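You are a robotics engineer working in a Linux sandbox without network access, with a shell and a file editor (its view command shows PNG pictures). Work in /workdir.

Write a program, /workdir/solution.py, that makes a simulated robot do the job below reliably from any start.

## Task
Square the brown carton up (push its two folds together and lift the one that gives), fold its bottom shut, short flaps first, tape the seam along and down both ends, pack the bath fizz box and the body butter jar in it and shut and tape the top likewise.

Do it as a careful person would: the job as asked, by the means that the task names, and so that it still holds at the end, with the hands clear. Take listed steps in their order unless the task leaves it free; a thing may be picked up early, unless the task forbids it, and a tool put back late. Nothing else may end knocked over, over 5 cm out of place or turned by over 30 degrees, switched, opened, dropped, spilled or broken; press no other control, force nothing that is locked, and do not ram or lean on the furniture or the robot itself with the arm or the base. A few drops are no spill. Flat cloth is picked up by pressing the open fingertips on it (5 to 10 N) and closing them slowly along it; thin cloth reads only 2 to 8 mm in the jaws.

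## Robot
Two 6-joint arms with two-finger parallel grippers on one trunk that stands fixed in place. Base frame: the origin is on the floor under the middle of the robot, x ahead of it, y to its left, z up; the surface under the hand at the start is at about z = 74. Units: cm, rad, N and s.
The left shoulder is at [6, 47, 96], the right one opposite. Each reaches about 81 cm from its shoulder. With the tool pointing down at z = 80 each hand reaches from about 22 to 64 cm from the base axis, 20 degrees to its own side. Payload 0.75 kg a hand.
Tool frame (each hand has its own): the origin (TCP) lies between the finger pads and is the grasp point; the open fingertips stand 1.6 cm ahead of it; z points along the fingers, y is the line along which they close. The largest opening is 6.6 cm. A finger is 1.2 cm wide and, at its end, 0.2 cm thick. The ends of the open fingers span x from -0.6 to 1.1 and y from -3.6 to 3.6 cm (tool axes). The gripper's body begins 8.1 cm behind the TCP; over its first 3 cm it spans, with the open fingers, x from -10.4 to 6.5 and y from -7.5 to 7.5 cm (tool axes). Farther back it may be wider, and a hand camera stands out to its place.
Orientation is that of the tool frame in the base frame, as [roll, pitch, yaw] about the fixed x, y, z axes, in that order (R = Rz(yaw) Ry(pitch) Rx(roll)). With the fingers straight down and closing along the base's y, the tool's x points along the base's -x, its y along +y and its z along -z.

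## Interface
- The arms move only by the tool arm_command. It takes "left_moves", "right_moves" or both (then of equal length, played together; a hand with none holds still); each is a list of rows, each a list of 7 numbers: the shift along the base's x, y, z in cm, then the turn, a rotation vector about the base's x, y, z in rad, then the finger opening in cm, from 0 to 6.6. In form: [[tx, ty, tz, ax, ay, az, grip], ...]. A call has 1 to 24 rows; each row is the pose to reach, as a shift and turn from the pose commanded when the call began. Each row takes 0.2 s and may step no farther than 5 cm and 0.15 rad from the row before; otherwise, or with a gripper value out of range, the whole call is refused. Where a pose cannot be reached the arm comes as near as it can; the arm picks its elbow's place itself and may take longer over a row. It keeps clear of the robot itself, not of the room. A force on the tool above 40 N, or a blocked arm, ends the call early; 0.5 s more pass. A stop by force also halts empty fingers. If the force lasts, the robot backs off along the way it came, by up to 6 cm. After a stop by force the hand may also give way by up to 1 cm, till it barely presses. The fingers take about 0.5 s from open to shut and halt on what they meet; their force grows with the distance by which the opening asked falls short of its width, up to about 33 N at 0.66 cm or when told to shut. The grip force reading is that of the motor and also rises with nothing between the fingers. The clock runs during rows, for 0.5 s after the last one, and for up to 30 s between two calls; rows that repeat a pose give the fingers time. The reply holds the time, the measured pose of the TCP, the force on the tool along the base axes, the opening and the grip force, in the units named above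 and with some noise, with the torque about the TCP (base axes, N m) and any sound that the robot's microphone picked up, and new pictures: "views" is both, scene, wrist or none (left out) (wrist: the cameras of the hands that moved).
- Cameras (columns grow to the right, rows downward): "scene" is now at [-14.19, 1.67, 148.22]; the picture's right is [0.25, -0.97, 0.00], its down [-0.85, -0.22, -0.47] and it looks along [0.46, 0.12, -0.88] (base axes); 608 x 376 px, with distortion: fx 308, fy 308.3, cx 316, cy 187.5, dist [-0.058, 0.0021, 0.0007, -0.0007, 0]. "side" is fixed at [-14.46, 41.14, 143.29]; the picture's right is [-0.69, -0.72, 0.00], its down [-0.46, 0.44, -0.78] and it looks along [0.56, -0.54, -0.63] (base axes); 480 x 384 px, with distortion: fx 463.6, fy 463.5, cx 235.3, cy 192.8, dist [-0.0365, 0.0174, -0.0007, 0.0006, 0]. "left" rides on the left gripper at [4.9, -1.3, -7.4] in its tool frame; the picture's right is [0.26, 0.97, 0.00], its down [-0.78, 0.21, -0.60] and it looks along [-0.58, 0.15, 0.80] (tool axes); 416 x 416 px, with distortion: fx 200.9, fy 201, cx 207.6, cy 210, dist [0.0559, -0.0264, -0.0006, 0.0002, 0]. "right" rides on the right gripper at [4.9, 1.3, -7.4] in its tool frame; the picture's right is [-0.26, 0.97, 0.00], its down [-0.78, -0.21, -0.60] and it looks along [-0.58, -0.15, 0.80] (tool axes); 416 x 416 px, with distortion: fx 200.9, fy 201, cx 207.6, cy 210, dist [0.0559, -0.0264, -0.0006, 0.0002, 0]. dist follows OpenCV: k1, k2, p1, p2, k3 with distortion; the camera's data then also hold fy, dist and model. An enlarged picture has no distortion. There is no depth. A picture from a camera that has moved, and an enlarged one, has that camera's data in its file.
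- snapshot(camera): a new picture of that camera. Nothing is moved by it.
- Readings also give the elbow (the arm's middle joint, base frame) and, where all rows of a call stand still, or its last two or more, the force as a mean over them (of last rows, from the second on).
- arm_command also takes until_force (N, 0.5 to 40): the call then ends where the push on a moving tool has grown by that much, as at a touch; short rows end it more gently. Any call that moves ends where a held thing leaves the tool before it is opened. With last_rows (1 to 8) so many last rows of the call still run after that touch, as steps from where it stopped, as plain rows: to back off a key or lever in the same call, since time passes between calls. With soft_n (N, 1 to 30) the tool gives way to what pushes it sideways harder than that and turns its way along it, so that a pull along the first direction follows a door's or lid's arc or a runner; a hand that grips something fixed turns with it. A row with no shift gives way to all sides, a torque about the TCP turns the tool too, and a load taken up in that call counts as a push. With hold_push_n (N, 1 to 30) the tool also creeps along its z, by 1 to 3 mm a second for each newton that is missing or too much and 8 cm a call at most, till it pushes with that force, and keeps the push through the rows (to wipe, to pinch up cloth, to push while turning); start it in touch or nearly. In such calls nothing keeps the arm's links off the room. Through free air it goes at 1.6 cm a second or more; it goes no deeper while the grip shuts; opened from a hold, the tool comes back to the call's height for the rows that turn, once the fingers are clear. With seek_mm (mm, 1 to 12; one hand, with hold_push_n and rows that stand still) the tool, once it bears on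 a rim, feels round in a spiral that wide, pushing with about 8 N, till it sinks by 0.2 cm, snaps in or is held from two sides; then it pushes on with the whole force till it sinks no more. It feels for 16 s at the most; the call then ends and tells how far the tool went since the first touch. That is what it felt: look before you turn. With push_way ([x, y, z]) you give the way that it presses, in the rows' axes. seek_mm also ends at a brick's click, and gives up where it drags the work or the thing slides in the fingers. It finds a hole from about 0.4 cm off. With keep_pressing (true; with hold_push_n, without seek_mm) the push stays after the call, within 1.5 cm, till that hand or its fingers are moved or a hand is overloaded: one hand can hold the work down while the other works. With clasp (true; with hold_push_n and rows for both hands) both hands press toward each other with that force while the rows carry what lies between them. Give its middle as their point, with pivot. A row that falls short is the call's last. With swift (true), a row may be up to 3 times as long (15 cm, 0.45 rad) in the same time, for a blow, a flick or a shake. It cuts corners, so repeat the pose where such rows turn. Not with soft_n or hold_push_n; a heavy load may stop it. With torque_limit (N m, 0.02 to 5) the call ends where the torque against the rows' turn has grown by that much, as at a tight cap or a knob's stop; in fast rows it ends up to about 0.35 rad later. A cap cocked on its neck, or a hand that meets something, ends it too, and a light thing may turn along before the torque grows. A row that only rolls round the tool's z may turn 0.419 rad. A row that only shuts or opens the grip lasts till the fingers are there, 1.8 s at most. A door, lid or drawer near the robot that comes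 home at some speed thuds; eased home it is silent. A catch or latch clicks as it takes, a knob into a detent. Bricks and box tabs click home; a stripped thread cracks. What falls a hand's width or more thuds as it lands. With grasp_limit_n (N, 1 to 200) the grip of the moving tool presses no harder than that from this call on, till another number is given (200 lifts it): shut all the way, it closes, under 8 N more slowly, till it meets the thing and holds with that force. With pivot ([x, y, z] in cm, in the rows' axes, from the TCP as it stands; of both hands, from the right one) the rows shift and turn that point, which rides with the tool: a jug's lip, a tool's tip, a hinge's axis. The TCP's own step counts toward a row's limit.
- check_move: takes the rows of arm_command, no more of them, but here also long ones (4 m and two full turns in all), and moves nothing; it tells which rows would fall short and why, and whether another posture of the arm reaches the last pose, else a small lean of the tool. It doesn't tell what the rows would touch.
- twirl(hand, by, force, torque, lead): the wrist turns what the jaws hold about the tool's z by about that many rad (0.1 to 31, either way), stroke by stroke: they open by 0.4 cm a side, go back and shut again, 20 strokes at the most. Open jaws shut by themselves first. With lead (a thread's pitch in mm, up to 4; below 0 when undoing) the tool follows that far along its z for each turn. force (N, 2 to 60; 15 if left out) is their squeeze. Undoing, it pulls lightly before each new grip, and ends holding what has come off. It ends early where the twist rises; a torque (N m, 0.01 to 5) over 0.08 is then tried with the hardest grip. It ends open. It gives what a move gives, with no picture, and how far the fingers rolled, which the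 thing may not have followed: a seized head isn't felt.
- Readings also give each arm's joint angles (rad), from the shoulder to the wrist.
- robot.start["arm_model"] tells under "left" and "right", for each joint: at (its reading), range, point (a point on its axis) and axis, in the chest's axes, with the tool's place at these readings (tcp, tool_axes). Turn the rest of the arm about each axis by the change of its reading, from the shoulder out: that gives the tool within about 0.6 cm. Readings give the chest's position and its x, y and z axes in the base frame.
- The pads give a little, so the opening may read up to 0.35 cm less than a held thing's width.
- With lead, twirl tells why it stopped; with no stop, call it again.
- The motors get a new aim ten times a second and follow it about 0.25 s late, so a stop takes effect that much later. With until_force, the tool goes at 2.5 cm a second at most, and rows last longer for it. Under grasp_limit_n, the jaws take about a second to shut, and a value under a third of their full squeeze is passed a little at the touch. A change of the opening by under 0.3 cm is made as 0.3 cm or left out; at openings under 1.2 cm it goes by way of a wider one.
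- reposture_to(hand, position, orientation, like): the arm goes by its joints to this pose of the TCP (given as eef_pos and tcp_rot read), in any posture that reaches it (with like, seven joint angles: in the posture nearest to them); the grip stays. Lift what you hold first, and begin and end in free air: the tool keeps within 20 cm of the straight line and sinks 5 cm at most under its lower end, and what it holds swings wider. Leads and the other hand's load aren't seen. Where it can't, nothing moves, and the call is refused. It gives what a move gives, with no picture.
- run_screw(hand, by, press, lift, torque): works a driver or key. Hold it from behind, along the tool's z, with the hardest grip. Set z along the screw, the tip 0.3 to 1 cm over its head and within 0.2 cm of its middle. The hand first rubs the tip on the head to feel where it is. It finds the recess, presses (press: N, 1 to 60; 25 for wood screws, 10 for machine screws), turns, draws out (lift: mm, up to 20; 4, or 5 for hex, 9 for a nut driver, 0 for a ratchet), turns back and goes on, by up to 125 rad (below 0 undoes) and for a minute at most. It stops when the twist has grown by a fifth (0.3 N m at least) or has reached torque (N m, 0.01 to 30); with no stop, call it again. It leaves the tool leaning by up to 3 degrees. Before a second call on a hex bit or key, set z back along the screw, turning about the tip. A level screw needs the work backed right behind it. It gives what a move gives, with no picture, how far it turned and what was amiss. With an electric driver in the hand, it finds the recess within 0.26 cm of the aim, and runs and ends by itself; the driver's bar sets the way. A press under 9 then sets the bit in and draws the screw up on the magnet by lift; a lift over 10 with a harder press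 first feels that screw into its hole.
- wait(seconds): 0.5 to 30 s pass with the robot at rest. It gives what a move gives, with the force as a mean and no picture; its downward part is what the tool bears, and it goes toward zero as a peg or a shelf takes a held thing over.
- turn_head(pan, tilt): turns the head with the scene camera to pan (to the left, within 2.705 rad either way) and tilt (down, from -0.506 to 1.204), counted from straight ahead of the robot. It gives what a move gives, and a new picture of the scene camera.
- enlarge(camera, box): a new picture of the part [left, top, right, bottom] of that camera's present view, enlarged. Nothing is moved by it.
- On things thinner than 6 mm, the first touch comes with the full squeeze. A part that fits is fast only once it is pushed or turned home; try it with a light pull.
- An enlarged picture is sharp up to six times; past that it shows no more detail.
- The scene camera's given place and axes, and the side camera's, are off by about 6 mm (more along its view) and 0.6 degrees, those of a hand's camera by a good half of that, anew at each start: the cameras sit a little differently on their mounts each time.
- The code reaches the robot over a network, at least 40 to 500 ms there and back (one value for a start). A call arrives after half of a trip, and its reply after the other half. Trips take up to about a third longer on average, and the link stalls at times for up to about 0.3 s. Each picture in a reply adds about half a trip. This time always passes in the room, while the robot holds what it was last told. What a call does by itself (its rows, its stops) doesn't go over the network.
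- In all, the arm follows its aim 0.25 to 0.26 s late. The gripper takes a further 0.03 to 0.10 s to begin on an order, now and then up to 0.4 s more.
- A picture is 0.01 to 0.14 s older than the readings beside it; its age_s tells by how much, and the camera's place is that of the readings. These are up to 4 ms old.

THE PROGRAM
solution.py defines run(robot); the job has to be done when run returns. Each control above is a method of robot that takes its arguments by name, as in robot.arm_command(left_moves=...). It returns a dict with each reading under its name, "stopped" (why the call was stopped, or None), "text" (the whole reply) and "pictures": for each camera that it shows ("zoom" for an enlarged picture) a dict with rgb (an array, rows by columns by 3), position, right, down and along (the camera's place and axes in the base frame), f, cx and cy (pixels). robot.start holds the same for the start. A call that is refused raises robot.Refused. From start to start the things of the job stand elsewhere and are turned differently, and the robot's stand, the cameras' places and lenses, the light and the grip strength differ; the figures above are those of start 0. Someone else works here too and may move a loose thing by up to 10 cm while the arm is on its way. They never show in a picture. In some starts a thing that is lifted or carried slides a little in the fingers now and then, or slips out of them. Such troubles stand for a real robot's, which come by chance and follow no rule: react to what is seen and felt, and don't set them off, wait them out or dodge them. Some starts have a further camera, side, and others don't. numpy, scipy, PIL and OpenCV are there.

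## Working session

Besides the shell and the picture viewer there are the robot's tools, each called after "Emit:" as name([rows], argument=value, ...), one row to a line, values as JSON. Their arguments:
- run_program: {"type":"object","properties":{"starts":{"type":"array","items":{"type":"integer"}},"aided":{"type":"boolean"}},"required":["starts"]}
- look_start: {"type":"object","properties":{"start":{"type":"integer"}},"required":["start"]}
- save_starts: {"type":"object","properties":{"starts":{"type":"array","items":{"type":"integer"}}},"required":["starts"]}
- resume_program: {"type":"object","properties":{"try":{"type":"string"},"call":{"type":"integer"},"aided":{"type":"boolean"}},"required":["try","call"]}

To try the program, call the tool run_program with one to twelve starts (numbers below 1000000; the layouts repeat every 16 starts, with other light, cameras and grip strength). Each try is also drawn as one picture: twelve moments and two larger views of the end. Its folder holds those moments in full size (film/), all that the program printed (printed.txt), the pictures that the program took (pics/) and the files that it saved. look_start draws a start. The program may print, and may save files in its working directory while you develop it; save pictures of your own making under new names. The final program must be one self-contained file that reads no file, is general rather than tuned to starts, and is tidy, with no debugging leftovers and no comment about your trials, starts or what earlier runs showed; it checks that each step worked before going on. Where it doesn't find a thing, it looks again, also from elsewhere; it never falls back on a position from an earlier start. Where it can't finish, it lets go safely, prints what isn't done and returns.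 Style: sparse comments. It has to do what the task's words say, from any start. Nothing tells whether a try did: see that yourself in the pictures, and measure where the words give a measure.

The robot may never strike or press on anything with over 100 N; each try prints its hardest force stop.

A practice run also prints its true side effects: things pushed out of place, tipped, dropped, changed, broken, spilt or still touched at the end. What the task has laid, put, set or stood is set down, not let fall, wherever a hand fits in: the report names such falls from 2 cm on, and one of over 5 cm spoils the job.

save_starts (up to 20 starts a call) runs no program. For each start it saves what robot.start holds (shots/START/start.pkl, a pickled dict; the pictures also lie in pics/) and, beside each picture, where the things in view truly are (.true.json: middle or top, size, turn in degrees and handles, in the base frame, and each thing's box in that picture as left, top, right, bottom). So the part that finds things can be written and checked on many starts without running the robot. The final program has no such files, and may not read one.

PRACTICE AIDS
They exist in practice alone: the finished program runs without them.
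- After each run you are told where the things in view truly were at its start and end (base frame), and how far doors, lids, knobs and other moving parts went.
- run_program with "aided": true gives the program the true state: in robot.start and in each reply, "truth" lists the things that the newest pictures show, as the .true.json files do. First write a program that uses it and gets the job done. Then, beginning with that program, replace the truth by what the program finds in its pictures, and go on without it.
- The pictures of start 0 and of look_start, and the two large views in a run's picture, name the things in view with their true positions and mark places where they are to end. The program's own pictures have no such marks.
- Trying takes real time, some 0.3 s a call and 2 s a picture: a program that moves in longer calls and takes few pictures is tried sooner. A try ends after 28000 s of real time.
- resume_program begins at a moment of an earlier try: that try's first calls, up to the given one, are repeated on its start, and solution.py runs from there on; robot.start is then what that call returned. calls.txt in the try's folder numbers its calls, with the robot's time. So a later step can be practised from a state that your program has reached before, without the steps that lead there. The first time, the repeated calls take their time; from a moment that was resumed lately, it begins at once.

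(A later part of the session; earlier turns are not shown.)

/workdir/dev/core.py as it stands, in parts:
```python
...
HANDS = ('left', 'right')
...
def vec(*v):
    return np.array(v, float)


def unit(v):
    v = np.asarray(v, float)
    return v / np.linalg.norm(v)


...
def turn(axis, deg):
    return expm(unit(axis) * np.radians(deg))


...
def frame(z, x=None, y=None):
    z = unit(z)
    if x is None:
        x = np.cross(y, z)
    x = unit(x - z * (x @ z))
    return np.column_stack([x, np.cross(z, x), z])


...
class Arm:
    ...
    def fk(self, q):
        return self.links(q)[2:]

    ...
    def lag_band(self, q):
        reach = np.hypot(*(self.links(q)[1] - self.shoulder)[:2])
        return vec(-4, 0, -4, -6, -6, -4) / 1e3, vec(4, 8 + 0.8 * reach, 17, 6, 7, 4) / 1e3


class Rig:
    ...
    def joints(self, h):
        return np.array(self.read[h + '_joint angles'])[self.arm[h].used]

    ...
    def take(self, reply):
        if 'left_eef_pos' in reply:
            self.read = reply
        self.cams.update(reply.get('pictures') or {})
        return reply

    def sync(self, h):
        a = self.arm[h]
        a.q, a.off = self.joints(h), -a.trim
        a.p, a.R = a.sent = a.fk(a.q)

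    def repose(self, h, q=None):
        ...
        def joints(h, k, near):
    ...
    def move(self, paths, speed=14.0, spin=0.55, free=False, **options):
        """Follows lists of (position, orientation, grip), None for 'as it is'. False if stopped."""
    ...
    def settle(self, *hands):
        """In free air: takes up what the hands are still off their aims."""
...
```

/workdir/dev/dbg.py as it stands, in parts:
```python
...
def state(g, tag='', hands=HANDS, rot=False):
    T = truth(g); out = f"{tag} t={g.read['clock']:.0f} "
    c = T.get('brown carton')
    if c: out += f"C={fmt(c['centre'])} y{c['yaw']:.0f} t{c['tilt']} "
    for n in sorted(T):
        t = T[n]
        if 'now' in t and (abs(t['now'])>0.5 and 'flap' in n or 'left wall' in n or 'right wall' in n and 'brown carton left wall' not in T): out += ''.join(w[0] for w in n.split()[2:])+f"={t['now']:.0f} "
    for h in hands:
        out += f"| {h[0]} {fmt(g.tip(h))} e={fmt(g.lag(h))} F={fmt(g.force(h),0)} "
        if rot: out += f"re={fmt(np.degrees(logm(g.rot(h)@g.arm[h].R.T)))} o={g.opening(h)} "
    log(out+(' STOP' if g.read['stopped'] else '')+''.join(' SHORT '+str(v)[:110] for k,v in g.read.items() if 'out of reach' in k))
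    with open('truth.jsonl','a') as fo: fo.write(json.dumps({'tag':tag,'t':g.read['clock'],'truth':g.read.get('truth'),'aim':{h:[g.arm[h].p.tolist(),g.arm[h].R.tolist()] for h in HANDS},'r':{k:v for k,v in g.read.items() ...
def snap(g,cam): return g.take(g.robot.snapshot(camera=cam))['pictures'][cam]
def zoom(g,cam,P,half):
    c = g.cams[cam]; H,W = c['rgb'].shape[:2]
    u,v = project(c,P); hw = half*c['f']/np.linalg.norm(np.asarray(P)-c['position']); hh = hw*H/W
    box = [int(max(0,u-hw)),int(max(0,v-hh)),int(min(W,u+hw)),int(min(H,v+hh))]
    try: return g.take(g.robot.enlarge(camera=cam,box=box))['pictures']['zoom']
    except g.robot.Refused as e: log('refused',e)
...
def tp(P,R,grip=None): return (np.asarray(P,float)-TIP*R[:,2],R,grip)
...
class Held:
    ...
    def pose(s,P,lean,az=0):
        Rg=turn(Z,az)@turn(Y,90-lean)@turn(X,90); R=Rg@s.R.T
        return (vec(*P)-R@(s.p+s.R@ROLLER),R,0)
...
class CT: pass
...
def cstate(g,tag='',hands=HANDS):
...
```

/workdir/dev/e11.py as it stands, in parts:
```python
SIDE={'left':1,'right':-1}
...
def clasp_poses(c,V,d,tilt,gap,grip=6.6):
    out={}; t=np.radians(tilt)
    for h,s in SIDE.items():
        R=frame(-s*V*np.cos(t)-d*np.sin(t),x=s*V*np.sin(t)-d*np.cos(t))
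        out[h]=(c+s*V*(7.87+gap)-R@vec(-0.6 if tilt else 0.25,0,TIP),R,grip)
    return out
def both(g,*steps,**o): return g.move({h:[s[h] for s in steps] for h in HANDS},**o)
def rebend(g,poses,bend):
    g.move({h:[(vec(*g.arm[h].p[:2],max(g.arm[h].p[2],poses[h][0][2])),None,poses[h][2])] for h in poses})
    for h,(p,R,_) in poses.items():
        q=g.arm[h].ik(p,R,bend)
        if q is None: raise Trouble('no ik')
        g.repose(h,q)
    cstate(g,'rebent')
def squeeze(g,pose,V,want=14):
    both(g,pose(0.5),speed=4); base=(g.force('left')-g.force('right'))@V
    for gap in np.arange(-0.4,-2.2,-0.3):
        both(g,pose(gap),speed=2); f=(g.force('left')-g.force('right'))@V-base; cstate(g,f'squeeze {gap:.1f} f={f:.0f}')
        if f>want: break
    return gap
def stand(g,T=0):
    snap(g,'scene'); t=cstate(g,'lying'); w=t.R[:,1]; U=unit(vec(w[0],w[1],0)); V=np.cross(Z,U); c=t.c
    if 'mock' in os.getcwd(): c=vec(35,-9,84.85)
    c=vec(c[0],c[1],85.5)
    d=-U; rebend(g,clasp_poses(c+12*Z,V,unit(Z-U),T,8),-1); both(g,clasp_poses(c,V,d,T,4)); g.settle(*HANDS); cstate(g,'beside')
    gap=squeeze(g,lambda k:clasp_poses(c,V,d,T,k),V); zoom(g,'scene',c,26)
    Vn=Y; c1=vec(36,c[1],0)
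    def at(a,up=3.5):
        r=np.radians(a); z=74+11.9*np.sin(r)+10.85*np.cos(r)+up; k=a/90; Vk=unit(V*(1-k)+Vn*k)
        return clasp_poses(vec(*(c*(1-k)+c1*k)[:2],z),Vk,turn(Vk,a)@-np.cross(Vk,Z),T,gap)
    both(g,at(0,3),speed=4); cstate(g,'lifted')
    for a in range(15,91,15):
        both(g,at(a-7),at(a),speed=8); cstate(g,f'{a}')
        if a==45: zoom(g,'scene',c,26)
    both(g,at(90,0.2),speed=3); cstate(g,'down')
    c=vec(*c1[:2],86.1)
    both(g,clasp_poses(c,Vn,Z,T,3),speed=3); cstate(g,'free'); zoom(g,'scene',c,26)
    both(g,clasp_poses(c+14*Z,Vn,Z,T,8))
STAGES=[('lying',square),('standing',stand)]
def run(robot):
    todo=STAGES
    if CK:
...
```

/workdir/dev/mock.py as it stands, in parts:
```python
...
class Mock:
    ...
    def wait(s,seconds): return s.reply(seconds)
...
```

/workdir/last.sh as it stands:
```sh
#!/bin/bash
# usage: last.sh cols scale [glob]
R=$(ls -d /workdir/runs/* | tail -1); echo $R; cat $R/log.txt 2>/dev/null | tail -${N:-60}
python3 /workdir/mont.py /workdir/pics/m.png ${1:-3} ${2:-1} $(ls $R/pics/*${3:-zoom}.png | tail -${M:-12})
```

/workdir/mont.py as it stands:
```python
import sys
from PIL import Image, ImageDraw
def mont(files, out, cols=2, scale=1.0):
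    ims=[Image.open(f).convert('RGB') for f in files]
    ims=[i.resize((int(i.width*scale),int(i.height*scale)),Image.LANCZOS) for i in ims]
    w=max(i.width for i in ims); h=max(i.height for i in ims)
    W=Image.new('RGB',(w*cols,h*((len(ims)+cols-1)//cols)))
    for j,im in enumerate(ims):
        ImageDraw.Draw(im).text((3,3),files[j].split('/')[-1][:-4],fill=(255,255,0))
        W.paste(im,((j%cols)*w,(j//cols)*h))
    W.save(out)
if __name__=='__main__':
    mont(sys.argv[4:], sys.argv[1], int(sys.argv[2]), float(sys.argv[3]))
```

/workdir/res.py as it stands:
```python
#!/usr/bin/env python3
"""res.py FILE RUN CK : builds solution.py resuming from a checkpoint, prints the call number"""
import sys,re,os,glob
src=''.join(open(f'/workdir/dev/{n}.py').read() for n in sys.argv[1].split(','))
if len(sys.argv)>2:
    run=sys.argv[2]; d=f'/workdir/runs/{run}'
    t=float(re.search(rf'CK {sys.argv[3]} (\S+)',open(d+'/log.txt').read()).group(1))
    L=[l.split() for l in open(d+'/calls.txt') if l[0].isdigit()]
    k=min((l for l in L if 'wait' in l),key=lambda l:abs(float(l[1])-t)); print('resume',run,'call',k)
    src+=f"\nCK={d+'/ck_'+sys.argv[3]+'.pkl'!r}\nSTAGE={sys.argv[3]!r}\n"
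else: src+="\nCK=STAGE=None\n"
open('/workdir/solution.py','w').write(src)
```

```bash
cd /workdir && python3 - <<'E'
s=open('dev/core.py').read()
s=s.replace("""        a = self.arm[h]
        a.q, a.off = self.joints(h), -a.trim
        a.p, a.R = a.sent = a.fk(a.q)
""","""        \"\"\"After a stop the arm holds where it is.\"\"\"
        a = self.arm[h]
        a.q = self.joints(h)
        a.off = np.mean(a.lag_band(a.q), axis=0)
        a.p, a.R = a.fk(a.q)
        a.sent = a.fk(a.q - a.off - a.trim)
""")
open('dev/core.py','w').write(s)
s=open('dev/dbg.py').read()
s=s.replace("(' STOP' if g.read['stopped'] else '')","(' STOP '+g.read['stopped'][11:70] if g.read['stopped'] else '')")
open('dev/dbg.py','w').write(s)
E
cat > dev/e14.py <<'E'
END={'left':-1,'right':1}
class Rim:
    def __init__(s,g,tag='rim'):
        t=cstate(g,tag)
        if 'mock' in os.getcwd(): t=CT(); t.c=vec(35.5,-6.5,85.9); t.R=np.diag([-1.,1,-1])[:,[0,2,1]]; t.th=np.pi/2
        U=unit(vec(*t.R[:2,0],0)); s.U=U*np.sign(U[0]); s.V=np.cross(Z,s.U); s.c=t.c; s.o=t.c+3.9*Z
    def at(s,u,v,h): return s.o+u*s.U+v*s.V+h*Z
    def long(s,h,f,tilt,r=5.6,off=0.4,u=0,up=0):
        k=SIDE[h]; a=np.radians(f); R=frame(turn(s.U,-k*tilt)@-Z,x=-k*s.V)
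        return tp(s.at(u,k*(7.7-r*np.sin(a)+off*np.cos(a)),0.4+up+r*np.cos(a)+off*np.sin(a)),R,0)
    def short(s,h,f,r=4,up=0,w=None):
        e=END[h]; k=SIDE[h]; a=np.radians(f); inw=-e*s.U; M=turn(s.U,-k*(25 if e>0 else 8)); up_=M@Z; t=np.radians(22)
        z=inw*np.sin(t)-up_*np.cos(t); R=frame(z,x=-M@(k*s.V)); across=inw*np.cos(t)+up_*np.sin(t)
        A=r*np.sin(a)-0.3*np.cos(a); H=r*np.cos(a)+0.3*np.sin(a)
        o=w if w is not None else (6 if f<=95 else min(6,(A+0.2)/np.cos(t)))
        return tp(s.at(e*(10.68-A),0,H+up)-across*o/2,R,o)
    def wedge(s,u,hh,tilt=25,side=12,v=2.5):
        M=turn(s.U,-side); t=np.radians(tilt); z=s.U*np.sin(t)-M@Z*np.cos(t); across=s.U*np.cos(t)+M@Z*np.sin(t)
        return tp(s.at(u,v,hh)-3.45*across,frame(z,x=-M@s.V),6.6)
    def hold(s,u,hh,tilt=20):
        return tp(s.at(u,0,hh),frame(turn(s.V,-tilt)@-Z,x=s.U),6.6)
def two(f,*a,**k): return {h:f(h,*a,**k) for h in HANDS}
def splay(g):
    m=Rim(g); pose=lambda f,**k: two(m.long,f,22,off=-0.6,**k)
    rebend(g,pose(20,up=5),1); both(g,pose(20)); g.settle(*HANDS); cstate(g,'ready')
    for fs in ((0,-15,-30),(-45,-60),(-75,-90),(-105,)):
        both(g,*[pose(f) for f in fs],speed=5); cstate(g,f'f {fs[-1]}')
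    zoom(g,'scene',m.c,26)
    both(g,pose(-80),pose(-50,up=1),pose(-50,up=7),speed=8); cstate(g,'back')
def shorts(g):
    m=Rim(g); pose=lambda f,**k: two(m.short,f,**k)
    both(g,pose(-10,up=6,w=1),free=True); both(g,pose(-18,w=1)); g.settle(*HANDS); cstate(g,'ready')
    for fs in ((0,15,30),(45,60),(75,),(90,),(105,),(120,)):
        both(g,*[pose(f,w=1 if f<40 else None) for f in fs],speed=4); cstate(g,f'f {fs[-1]}')
    zoom(g,'scene',m.c,26)
    both(g,pose(100),pose(75),pose(50),pose(50,up=4.5),speed=6); cstate(g,'back')
def longs(g):
    m=Rim(g)
    g.move({'left':[m.wedge(5.0,8)],'right':[m.long('right',-70,40,r=11,u=3,up=6)]},free=True); g.move({'left':[m.wedge(5.0,5)],'right':[m.long('right',-85,40,r=9.5,u=3)]}); g.settle(*HANDS); cstate(g,'ready')
    for u,hh in ((5,2.5),(5,1),(4.8,-0.2)):
        g.move({'left':[m.wedge(u,hh)]},speed=4); cstate(g,f'wedge {hh}')
    zoom(g,'scene',m.c,26)
    for fs in ((-85,-70,-55),(-40,-25),(-10,0),(15,30),(45,60),(75,90)):
        g.move({'right':[m.long('right',f,40,u=3) for f in fs]},speed=5); cstate(g,f'right {fs[-1]}')
        if fs[-1] in(30,90): zoom(g,'scene',m.c,26)
    g.move({'left':[m.wedge(4,3),m.wedge(3,9)]},speed=6); m2=Rim(g,'out')
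    g.move({'left':[m.long('left',-70,40,r=11,up=6)]},free=True); g.move({'left':[m.long('left',-85,40,r=9.5)]})
    for fs in ((-85,-70,-55,-40,-25),(-10,0,15,30),(45,60,75,90)):
        g.move({'left':[m2.long('left',f,40) for f in fs]},speed=5); cstate(g,f'left {fs[-1]}')
    g.take(g.robot.wait(seconds=3)); zoom(g,'scene',m.c,26)
    both(g,*[{'left':m2.long('left',f,40,up=up),'right':m.long('right',f,40,u=3,up=up)} for f,up in((70,0),(45,0),(25,0),(0,6))],speed=7); cstate(g,'back'); zoom(g,'scene',m.c,26)
STAGES=[('lying',square),('standing',stand),('splayed',splay),('shorts',shorts),('longs',longs)]
E
./res.py core,dbg,e11,e14 025_start44 standing && python3 dev/mock.py 12 2>&1 | tail -5
```

```text
resume 025_start44 call ['52', '82.3', 's', 'wait']
    row = {h: joints(h, todo[-1], rows[-1][h]) for h in start}
              ~~~~~~^^^^^^^^^^^^^^^^^^^^^^^^^^
  File "/workdir/solution.py", line 187, in joints
    raise Trouble(f'the {h} hand cannot reach {np.round(aim[h][0])}')
<run_path>.Trouble: the right hand cannot reach [ 48.  -7. 101.]
```

```bash
cd /workdir && python3 - <<'E'
s=open('dev/e11.py').read()
a=s.index('def stand(g'); b=s.index('STAGES=')
s=s[:a]+'''def stand(g,T=0):
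    snap(g,'scene'); t=cstate(g,'lying'); w=t.R[:,1]; U=unit(vec(w[0],w[1],0)); V=np.cross(Z,U); c=t.c
    if 'mock' in os.getcwd(): c=vec(35,-7,84.85)
    c=vec(c[0],c[1],84.85); yaw=np.degrees(np.arctan2(U[1],U[0])); c1=vec(32.5,-6,0); yaw1=-14
    def at(a,up,gap,skew=0):
        r=np.radians(a); z=74+11.9*np.sin(r)+10.85*np.cos(r)+up; k=a/90; Q=turn(Z,yaw*(1-k)+yaw1*k)@turn(Y,a)
        P=clasp_poses(vec(*(c*(1-k)+c1*k)[:2],z)+Q@vec(-1.5,0,2.5),Q@Y,-Q@X,T,gap)
        return {h:(p+SIDE[h]*skew/2*Q@Z,R,o) for h,(p,R,o) in P.items()}
    rebend(g,at(0,10,7),-1); both(g,at(0,0,3.5)); g.settle(*HANDS); cstate(g,'beside')
    gap=squeeze(g,lambda k:at(0,0,k),V)
    both(g,at(0,2.5,gap),speed=4); cstate(g,'lifted')
    for a in (30,60,90):
        both(g,*[at(b,2.5,gap) for b in (a-20,a-10,a)],speed=8); cstate(g,f'{a}')
    both(g,at(90,0.4,gap),speed=3); t=cstate(g,'down'); skew=0
    for _ in range(4):
        e=-15*np.cos(t.th)
        if abs(e)<0.15 or 'mock' in os.getcwd(): break
        skew+=e; both(g,at(90,0.4,gap,skew),speed=2); t=cstate(g,f'skew {skew:.1f}')
    both(g,at(90,0,gap,skew),at(90,0,3,skew),speed=3); cstate(g,'free'); zoom(g,'scene',t.c,26)
    both(g,at(90,13,8))
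'''+s[b:]
open('dev/e11.py','w').write(s)
s=open('dev/e14.py').read()
s=s.replace("t.c=vec(35.5,-6.5,85.9); t.R=np.diag","t.c=vec(32.5,-6,85.9); t.R=turn(Z,-14)@np.diag")
open('dev/e14.py','w').write(s)
E
./res.py core,dbg,e11,e14 019_start44 lying && python3 dev/mock.py 12 2>&1 | tail -5
```

```text
resume 019_start44 call ['28', '47.9', 's', 'wait']
calls 77 clock 102
left qmin [ 0.42  0.15  1.13 -1.47 -1.43 -1.34] qmax [1.42 0.85 2.23 0.85 1.35 2.92]
right qmin [ 0.16 -0.4   0.91 -1.48 -1.55 -2.56] qmax [0.88 0.66 2.66 1.46 1.58 2.61]
```

Emit:
resume_program(try="019_start44", call=28, aided=true)

```text
start 44: the program crashed; ended at 110 s after 36 calls; force stops 0; side effects: none; picture: runs/028_start44/film.png
truly, at the start (base frame, cm): brown carton middle [34.7, -1.9, 74.2], turned -87.0 degrees; bath fizz box middle [46.5, 24.7, 77.4], turned -86.0 degrees; brown carton inside top [31.0, -2.1, 81.8], turned -87.0 degrees; body butter jar middle [37.4, 24.5, 77.6], turned -89.0 degrees; brown carton left wall middle [34.6, 1.1, 74.8], turned to 2.0 degrees (shut 90.0, open 0.0); order board middle [41.7, 24.6, 74.4], turned -89.0 degrees; brown carton left top flap middle [42.3, 1.5, 74.8], turned to 0.0 degrees (shut 90.0, open 0.0); brown carton left bottom flap middle [26.9, 0.6, 74.8], turned to 0.0 degrees (shut 90.0, open 0.0); brown carton front top flap middle [42.9, -1.5, 74.2], turned to 0.0 degrees (shut 90.0, open 0.0); brown carton front bottom flap middle [26.6, -2.4, 74.2], turned to 0.0 degrees (shut 90.0, open 0.0); brown carton back wall middle [35.6, -16.9, 75.1], turned to 178.0 degrees (shut 90.0, open 0.0); brown carton back top flap middle [43.7, -16.5, 75.1], turned to 0.0 degrees (shut 90.0, open 0.0);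 brown carton back bottom flap middle [27.4, -17.4, 75.1], turned to 0.0 degrees (shut 90.0, open 0.0); brown carton right wall middle [35.7, -19.9, 74.4], turned to 2.0 degrees (shut 90.0, open 0.0); brown carton right top flap middle [43.5, -19.5, 74.4], turned to -0.0 degrees (shut 90.0, open 0.0); brown carton right bottom flap middle [28.0, -20.3, 74.4], turned to -0.0 degrees (shut 90.0, open 0.0)
truly, at the end (base frame, cm): brown carton middle [31.2, 1.0, 85.9], turned -172.0 degrees; bath fizz box middle [46.5, 24.7, 77.4], turned -86.0 degrees; brown carton inside top [32.3, -6.6, 89.6], turned -172.0 degrees; body butter jar middle [37.4, 24.5, 77.6], turned -89.0 degrees; brown carton front bottom flap middle [30.8, 3.9, 92.7], turned to -49.9 degrees (shut 90.0, open 0.0); brown carton back bottom flap middle [33.4, -17.1, 92.7], turned to -49.6 degrees (shut 90.0, open 0.0); brown carton back wall middle [33.0, -14.2, 85.9], turned to 91.2 degrees (shut 90.0, open 0.0); brown carton left bottom flap middle [42.7, -5.2, 93.6], turned to 0.0 degrees (shut 90.0, open 0.0); brown carton right bottom flap middle [21.5, -8.0, 93.6], turned to 0.2 degrees (shut 90.0, open 0.0); brown carton left wall middle [42.7, -5.2, 85.9], turned to 88.8 degrees (shut 90.0, open 0.0); brown carton right wall middle [21.5, -8.0, 85.9], turned to 88.8 degrees (shut 90.0, open 0.0); brown carton front top flap middle [31.2, 1.0, 77.8], turned to 0.0 degrees (shut 90.0, open 0.0); brown carton back top flap middle [33.0, -14.2, 77.8], turned to 1.1 degrees (shut 90.0, open 0.0); brown carton left top flap middle [42.7, -5.2, 78.2], turned to 0.0 degrees (shut 90.0, open 0.0); brown carton right top flap middle [21.5, -8.0, 78.2], turned to 0.5 degrees (shut 90.0, open 0.0);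 order board middle [41.7, 24.6, 74.4], turned -89.0 degrees
truly, parts that move: brown carton left wall turns from 90 (shut) to 0 (open) degrees: 2 at the start, 2 to 101 on the way, 88.8 at the end; brown carton left top flap turns from 90 (shut) to 0 (open) degrees: 0 at the start, 0 to 0 on the way, 0 at the end; brown carton left bottom flap turns from 90 (shut) to 0 (open) degrees: 0 at the start, 0 to 0 on the way, 0 at the end; brown carton front top flap turns from 90 (shut) to 0 (open) degrees: 0 at the start, -0.1 to 0.7 on the way, 0 at the end; brown carton front bottom flap turns from 90 (shut) to 0 (open) degrees: 0 at the start, -99 to 0 on the way, -49.9 at the end; brown carton back wall turns from 90 (shut) to 0 (open) degrees: 178 at the start, 79 to 178 on the way, 91.2 at the end; brown carton back top flap turns from 90 (shut) to 0 (open) degrees: 0 at the start, 0 to 1.2 on the way, 1.1 at the end; brown carton back bottom flap turns from 90 (shut) to 0 (open) degrees: 0 at the start, -98.5 to 0.1 on the way, -49.6 at the end
Traceback (most recent call last):
  File "solution.py", line 484, in run
    f(g); snap(g,'scene'); cstate(g,name); save_ck(g,name)
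    ~^^^
  File "solution.py", line 516, in shorts
    both(g,pose(-10,up=6,w=1),free=True); both(g,pose(-18,w=1)); g.settle(*HANDS); cstate(g,'ready')
    ~~~~^^^^^^^^^^^^^^^^^^^^^^^^^^^^^^^^
  File "solution.py", line 440, in both
    def both(g,*steps,**o): return g.move({h:[s[h] for s in steps] for h in HANDS},**o)
                                   ~~~~~~^^^^^^^^^^^^^^^^^^^^^^^^^^^^^^^^^^^^^^^^^^^^^^
  File "solution.py", line 224, in move
    rows = self.plan(paths, min(speed, 20), min(spin, 0.65), free)
  File "solution.py", line 213, in plan
    for row in self.stretch(dict(q), last, speed, spin, free):
               ~~~~~~~~~~~~^^^^^^^^^^^^^^^^^^^^^^^^^^^^^^^^^^
  File "solution.py", line 195, in stretch
    row = {h: joints(h, todo[-1], rows[-1][h]) for h in start}
              ~~~~~~^^^^^^^^^^^^^^^^^^^^^^^^^^
  File "solution.py", line 187, in joints
    raise Trouble(f'the {h} hand cannot reach {np.round(aim[h][0])}')
<run_path>.Trouble: the left hand cannot reach [ 19.  -8. 101.]
```

```bash
cd /workdir && N=70 ./last.sh 4 0.7 | cut -c1-230 | sed 's/top=[^ ]* //'
```

```text
/workdir/runs/028_start44
lying t=48 c=35.2,-6.6,84.5 e1=0.02,-0.24,-0.97 th=76 B[-0 0 0 0] T[-0 0 0 0] | l 34.9,4.5,94.6 e=0.2,0.0,0.1 F=11,-12,-0 | r 35.4,-20.2,76.9 e=-0.0,0.0,-0.1 F=7,5,-10 
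rebent t=57 c=35.2,-6.6,84.5 e1=0.02,-0.24,-0.97 th=76 B[-0 0 0 0] T[-0 0 0 0] | l 32.5,8.0,97.2 e=-0.0,0.0,-0.0 F=0,-2,5 | r 34.5,-21.4,97.2 e=0.0,0.0,0.0 F=2,1,5 
beside t=60 c=35.2,-6.6,84.5 e1=0.02,-0.24,-0.97 th=76 B[-0 0 0 0] T[-0 0 0 0] | l 32.5,4.8,87.1 e=-0.2,0.1,-0.2 F=4,-2,4 | r 34.1,-18.1,87.2 e=-0.0,-0.0,-0.2 F=-1,1,5 
squeeze -0.4 f=7 t=62 c=35.5,-6.7,84.8 e1=0.00,-0.03,-1.00 th=88 B[-0 0 0 0] T[-0 0 0 0] | l 33.3,0.9,87.5 e=0.4,0.1,0.1 F=-6,11,7 | r 34.4,-14.3,87.3 e=0.4,-0.2,-0.1 F=-6,-7,7 
squeeze -0.7 f=26 t=63 c=35.5,-6.6,84.9 e1=-0.00,-0.00,-1.00 th=90 B[-0 0 0 0] T[-0 0 0 0] | l 33.4,0.8,87.4 e=0.4,0.3,0.0 F=-11,20,10 | r 34.4,-14.3,87.3 e=0.5,-0.4,-0.1 F=-9,-17,10 
lifted t=64 c=35.0,-6.5,86.6 e1=-0.01,0.02,-1.00 th=93 B[-0 0 0 0] T[-0 0 0 0] | l 32.9,0.9,88.9 e=-0.0,0.4,-1.0 F=6,0,-12 | r 33.9,-14.1,89.3 e=-0.0,-0.3,-0.5 F=8,-3,-9 
30 t=66 c=34.4,-6.4,91.6 e1=-0.50,0.02,-0.87 th=91 B[-0 0 0 0] T[-0 0 0 0] | l 34.7,1.3,94.2 e=0.4,0.5,-0.7 F=-2,8,-9 | r 33.9,-13.9,94.5 e=0.2,-0.3,-0.4 F=10,-5,-10 
60 t=68 c=33.5,-6.1,92.4 e1=-0.86,0.12,-0.50 th=89 B[-0 0 0 0] T[-0 0 0 0] | l 36.1,1.3,94.7 e=0.4,0.6,-0.3 F=-8,12,3 | r 33.7,-13.7,94.6 e=0.1,-0.3,-0.4 F=2,-5,4 
90 t=70 c=32.7,-5.8,88.8 e1=-0.97,0.23,0.00 th=88 B[-0 0 0 0] T[-0 0 0 0] | l 37.1,1.0,89.8 e=0.5,0.6,-0.4 F=-9,11,7 | r 33.1,-13.7,89.8 e=-0.1,-0.1,-0.3 F=3,-2,5 
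down t=72 c=33.0,-5.7,86.8 e1=-0.97,0.22,0.00 th=87 B[-0 0 0 0] T[-0 0 0 0] | l 37.4,1.1,87.8 e=0.7,0.7,-0.2 F=-8,12,7 | r 33.2,-13.6,87.8 e=0.0,-0.0,-0.2 F=-7,-11,8 
skew -10.8 t=75 c=32.3,-6.7,85.9 e1=-1.00,-0.04,0.00 th=101 B[-0 0 0 0] T[-0 0 0 0] | l 31.3,1.8,87.9 e=-0.1,0.2,-0.1 F=9,-6,-10 | r 38.4,-14.8,87.9 e=-0.1,0.0,-0.2 F=-8,-2,6 
skew -24.2 t=79 c=32.3,-6.7,85.9 e1=-1.00,-0.04,0.00 th=101 B[-0 0 0 0] T[-0 0 0 0] | l 24.9,3.4,88.2 e=-0.0,0.1,0.1 F=7,-6,-11 | r 44.9,-16.5,87.8 e=-0.0,0.0,-0.3 F=-10,-3,6 
skew -38.7 t=84 c=32.3,-6.7,85.9 e1=-1.00,-0.04,0.00 th=101 B[-0 0 0 0] T[-0 0 0 0] | l 18.0,5.1,88.2 e=0.1,0.1,0.2 F=6,-5,-11 | r 51.9,-18.3,87.6 e=-0.0,-0.1,-0.4 F=-11,-2,5 
skew -53.1 t=85 c=32.3,-6.7,85.9 e1=-1.00,-0.04,0.00 th=101 B[-0 0 0 0] T[-0 0 0 0] | l 17.6,5.1,88.3 e=0.0,0.0,0.0 F=4,-5,-12 | r 52.6,-18.5,87.6 e=-6.3,1.5,-0.4 F=-11,-2,6  SHORT row 2 (row 2: the arm would
free t=86 c=32.3,-6.7,85.9 e1=-1.00,-0.04,0.00 th=101 B[-0 0 0 0] T[-0 0 0 0] | l 17.6,5.1,88.3 e=0.0,0.0,0.0 F=5,-6,-11 | r 52.6,-18.5,87.6 e=-5.4,5.1,-0.0 F=-11,-2,6  SHORT row 1 (row 1: the arm would meet 
standing t=89 c=32.3,-6.7,85.9 e1=-1.00,-0.04,0.00 th=101 B[-0 0 0 0] T[-0 0 0 0] | l 38.6,9.0,101.2 e=-0.2,0.3,0.5 F=-11,4,2 | r 25.8,-16.7,99.3 e=-5.3,5.3,-1.3 F=9,4,-9 
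CK standing 90.1
rim t=90 c=32.3,-6.7,85.9 e1=-1.00,-0.04,0.00 th=101 B[-0 0 0 0] T[-0 0 0 0] | l 38.6,9.0,101.2 e=-0.2,0.3,0.5 F=-12,4,1 | r 25.8,-16.7,99.3 e=-5.3,5.3,-1.3 F=8,5,-9 
rebent t=99 c=32.0,-6.0,85.9 e1=-0.99,-0.10,0.00 th=94 B[-0 0 0 0] T[0 0 0 0] | l 32.1,-1.2,99.5 e=-0.0,-0.0,0.1 F=-10,15,-5 | r 32.5,-12.2,99.6 e=-0.0,0.0,0.0 F=-9,-9,-5 
ready t=100 c=32.1,-6.3,85.9 e1=-0.99,-0.12,-0.00 th=93 B[-4 -3 0 0] T[0 0 0 0] | l 32.1,-1.4,95.0 e=-0.1,0.1,-0.3 F=8,-16,1 | r 32.5,-11.7,95.2 e=-0.1,0.2,-0.0 F=-10,-6,-1 
f -30 t=102 c=32.1,-6.7,85.9 e1=-0.99,-0.13,0.00 th=90 B[-30 -28 0 0] T[0 0 0 0] | l 31.8,3.1,95.7 e=-0.2,-0.2,0.3 F=10,-18,1 | r 32.5,-16.3,95.3 e=-0.2,0.3,-0.1 F=9,14,2 
f -60 t=104 c=32.1,-6.5,85.9 e1=-0.99,-0.13,0.00 th=89 B[-48 -50 0 0] T[1 0 0 0] | l 31.9,5.4,94.7 e=0.0,-0.2,1.1 F=8,-15,4 | r 32.9,-18.6,94.1 e=-0.0,0.2,0.6 F=8,10,5 
f -90 t=105 c=32.1,-6.6,85.9 e1=-0.99,-0.13,0.00 th=89 B[-84 -84 0 0] T[-0 1 0 0] | l 31.9,6.6,91.2 e=0.1,0.1,0.4 F=1,-3,9 | r 33.0,-19.9,90.9 e=0.1,0.1,0.1 F=1,2,9 
f -105 t=106 c=32.1,-6.6,85.9 e1=-0.99,-0.13,0.00 th=89 B[-99 -98 0 0] T[-0 1 0 0] | l 31.9,6.6,89.7 e=0.1,0.1,0.4 F=1,-2,9 | r 33.0,-19.9,89.4 e=0.1,0.0,0.1 F=2,2,9 
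back t=109 c=32.1,-6.6,85.9 e1=-0.99,-0.13,0.00 th=89 B[-50 -50 0 0] T[0 1 0 0] | l 32.0,5.3,101.3 e=0.1,0.4,0.1 F=1,-0,-7 | r 32.9,-18.4,101.1 e=0.1,-0.1,-0.2 F=-0,1,-7 
splayed t=109 c=32.1,-6.6,85.9 e1=-0.99,-0.13,0.00 th=89 B[-50 -50 0 0] T[0 1 0 0] | l 32.0,5.3,101.3 e=0.1,0.4,0.1 F=1,-0,-7 | r 32.9,-18.4,101.1 e=0.1,-0.1,-0.2 F=-0,1,-7 
CK splayed 110.4
rim t=110 c=32.1,-6.6,85.9 e1=-0.99,-0.13,0.00 th=89 B[-50 -50 0 0] T[0 1 0 0] | l 32.0,5.3,101.4 e=0.1,0.4,0.1 F=-0,-1,-7 | r 32.9,-18.5,101.2 e=0.0,-0.2,-0.1 F=-2,-0,-8 
```

View /workdir/pics/m.png

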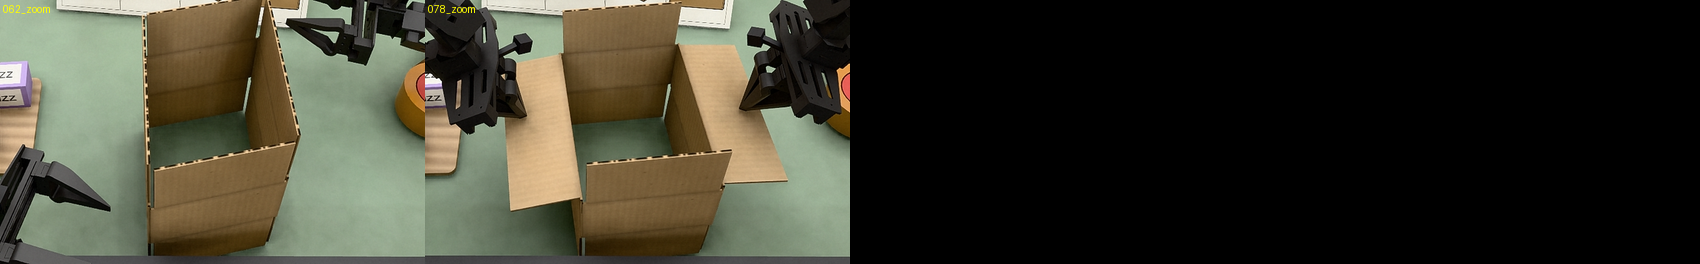

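```bash
cd /workdir && sed -i 's/e=-15\*np.cos(t.th)/e=-15*np.cos(np.radians(t.th))/' dev/e11.py && sed -i 's/(25 if e>0 else 8)/(25 if e>0 else 20)/; s/both(g,pose(-10,up=6,w=1),free=True)/both(g,pose(-10,up=5,w=1),free=True)/' dev/e14.py && ./res.py core,dbg,e11,e14 019_start44 lying && python3 dev/mock.py 12 2>&1 | tail -3
```

```text
resume 019_start44 call ['28', '47.9', 's', 'wait']
calls 77 clock 102
left qmin [ 0.42  0.15  1.13 -1.47 -1.43 -1.34] qmax [1.38 0.85 2.23 0.85 1.35 2.96]
right qmin [ 0.16 -0.4   0.94 -1.48 -1.55 -2.56] qmax [0.88 0.66 2.66 1.46 1.55 2.61]
```

Emit:
resume_program(try="019_start44", call=28, aided=true)

```text
start 44: the program ran to its end; ended at 159 s after 76 calls; force stops 1, the hardest at 40 N; side effects: none; picture: runs/029_start44/film.png
truly, at the start (base frame, cm): brown carton middle [34.7, -1.9, 74.2], turned -87.0 degrees; bath fizz box middle [46.5, 24.7, 77.4], turned -86.0 degrees; brown carton inside top [31.0, -2.1, 81.8], turned -87.0 degrees; body butter jar middle [37.4, 24.5, 77.6], turned -89.0 degrees; brown carton left wall middle [34.6, 1.1, 74.8], turned to 2.0 degrees (shut 90.0, open 0.0); order board middle [41.7, 24.6, 74.4], turned -89.0 degrees; brown carton left top flap middle [42.3, 1.5, 74.8], turned to 0.0 degrees (shut 90.0, open 0.0); brown carton left bottom flap middle [26.9, 0.6, 74.8], turned to 0.0 degrees (shut 90.0, open 0.0); brown carton front top flap middle [42.9, -1.5, 74.2], turned to 0.0 degrees (shut 90.0, open 0.0); brown carton front bottom flap middle [26.6, -2.4, 74.2], turned to 0.0 degrees (shut 90.0, open 0.0); brown carton back wall middle [35.6, -16.9, 75.1], turned to 178.0 degrees (shut 90.0, open 0.0); brown carton back top flap middle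 [43.7, -16.5, 75.1], turned to 0.0 degrees (shut 90.0, open 0.0); brown carton back bottom flap middle [27.4, -17.4, 75.1], turned to 0.0 degrees (shut 90.0, open 0.0); brown carton right wall middle [35.7, -19.9, 74.4], turned to 2.0 degrees (shut 90.0, open 0.0); brown carton right top flap middle [43.5, -19.5, 74.4], turned to -0.0 degrees (shut 90.0, open 0.0); brown carton right bottom flap middle [28.0, -20.3, 74.4], turned to -0.0 degrees (shut 90.0, open 0.0)
truly, at the end (base frame, cm): brown carton middle [50.9, 16.0, 85.9], turned -168.0 degrees; bath fizz box middle [46.5, 24.7, 77.4], turned -86.0 degrees; brown carton inside top [52.5, 8.5, 89.6], turned -168.0 degrees; body butter jar middle [37.4, 24.5, 77.6], turned -89.0 degrees; brown carton right bottom flap middle [44.9, 6.9, 92.3], turned to 50.5 degrees (shut 90.0, open 0.0); brown carton front bottom flap middle [50.3, 18.9, 92.7], turned to -50.4 degrees (shut 90.0, open 0.0); brown carton back bottom flap middle [54.4, -0.3, 93.8], turned to -19.4 degrees (shut 90.0, open 0.0); brown carton right wall middle [42.1, 6.3, 85.9], turned to 90.0 degrees (shut 90.0, open 0.0); brown carton left bottom flap middle [60.6, 10.2, 92.8], turned to 38.4 degrees (shut 90.0, open 0.0); brown carton back wall middle [54.1, 1.0, 85.9], turned to 90.0 degrees (shut 90.0, open 0.0); brown carton right top flap middle [42.1, 6.3, 78.2], turned to 1.3 degrees (shut 90.0, open 0.0); brown carton left wall middle [63.0, 10.7, 85.9], turned to 90.0 degrees (shut 90.0, open 0.0); brown carton front top flap middle [50.9, 15.9, 77.8], turned to 1.8 degrees (shut 90.0, open 0.0); brown carton back top flap middle [54.1, 1.0, 77.8], turned to 0.4 degrees (shut 90.0, open 0.0); brown carton left top flap middle [62.9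, 10.7, 78.2], turned to 1.3 degrees (shut 90.0, open 0.0); order board middle [41.7, 24.6, 74.4], turned -89.0 degrees
truly, parts that move: brown carton left wall turns from 90 (shut) to 0 (open) degrees: 2 at the start, 2 to 93.3 on the way, 90 at the end; brown carton left top flap turns from 90 (shut) to 0 (open) degrees: 0 at the start, 0 to 1.3 on the way, 1.3 at the end; brown carton left bottom flap turns from 90 (shut) to 0 (open) degrees: 0 at the start, 0 to 82.9 on the way, 38.4 at the end; brown carton front top flap turns from 90 (shut) to 0 (open) degrees: 0 at the start, -0.7 to 12.9 on the way, 1.8 at the end; brown carton front bottom flap turns from 90 (shut) to 0 (open) degrees: 0 at the start, -99.9 to 0 on the way, -50.4 at the end; brown carton back wall turns from 90 (shut) to 0 (open) degrees: 178 at the start, 86.7 to 178 on the way, 90 at the end; brown carton back top flap turns from 90 (shut) to 0 (open) degrees: 0 at the start, -1.6 to 2.9 on the way, 0.4 at the end; brown carton back bottom flap turns from 90 (shut) to 0 (open) degrees: 0 at the start, -97.8 to 1 on the way, -19.4 at the end
```

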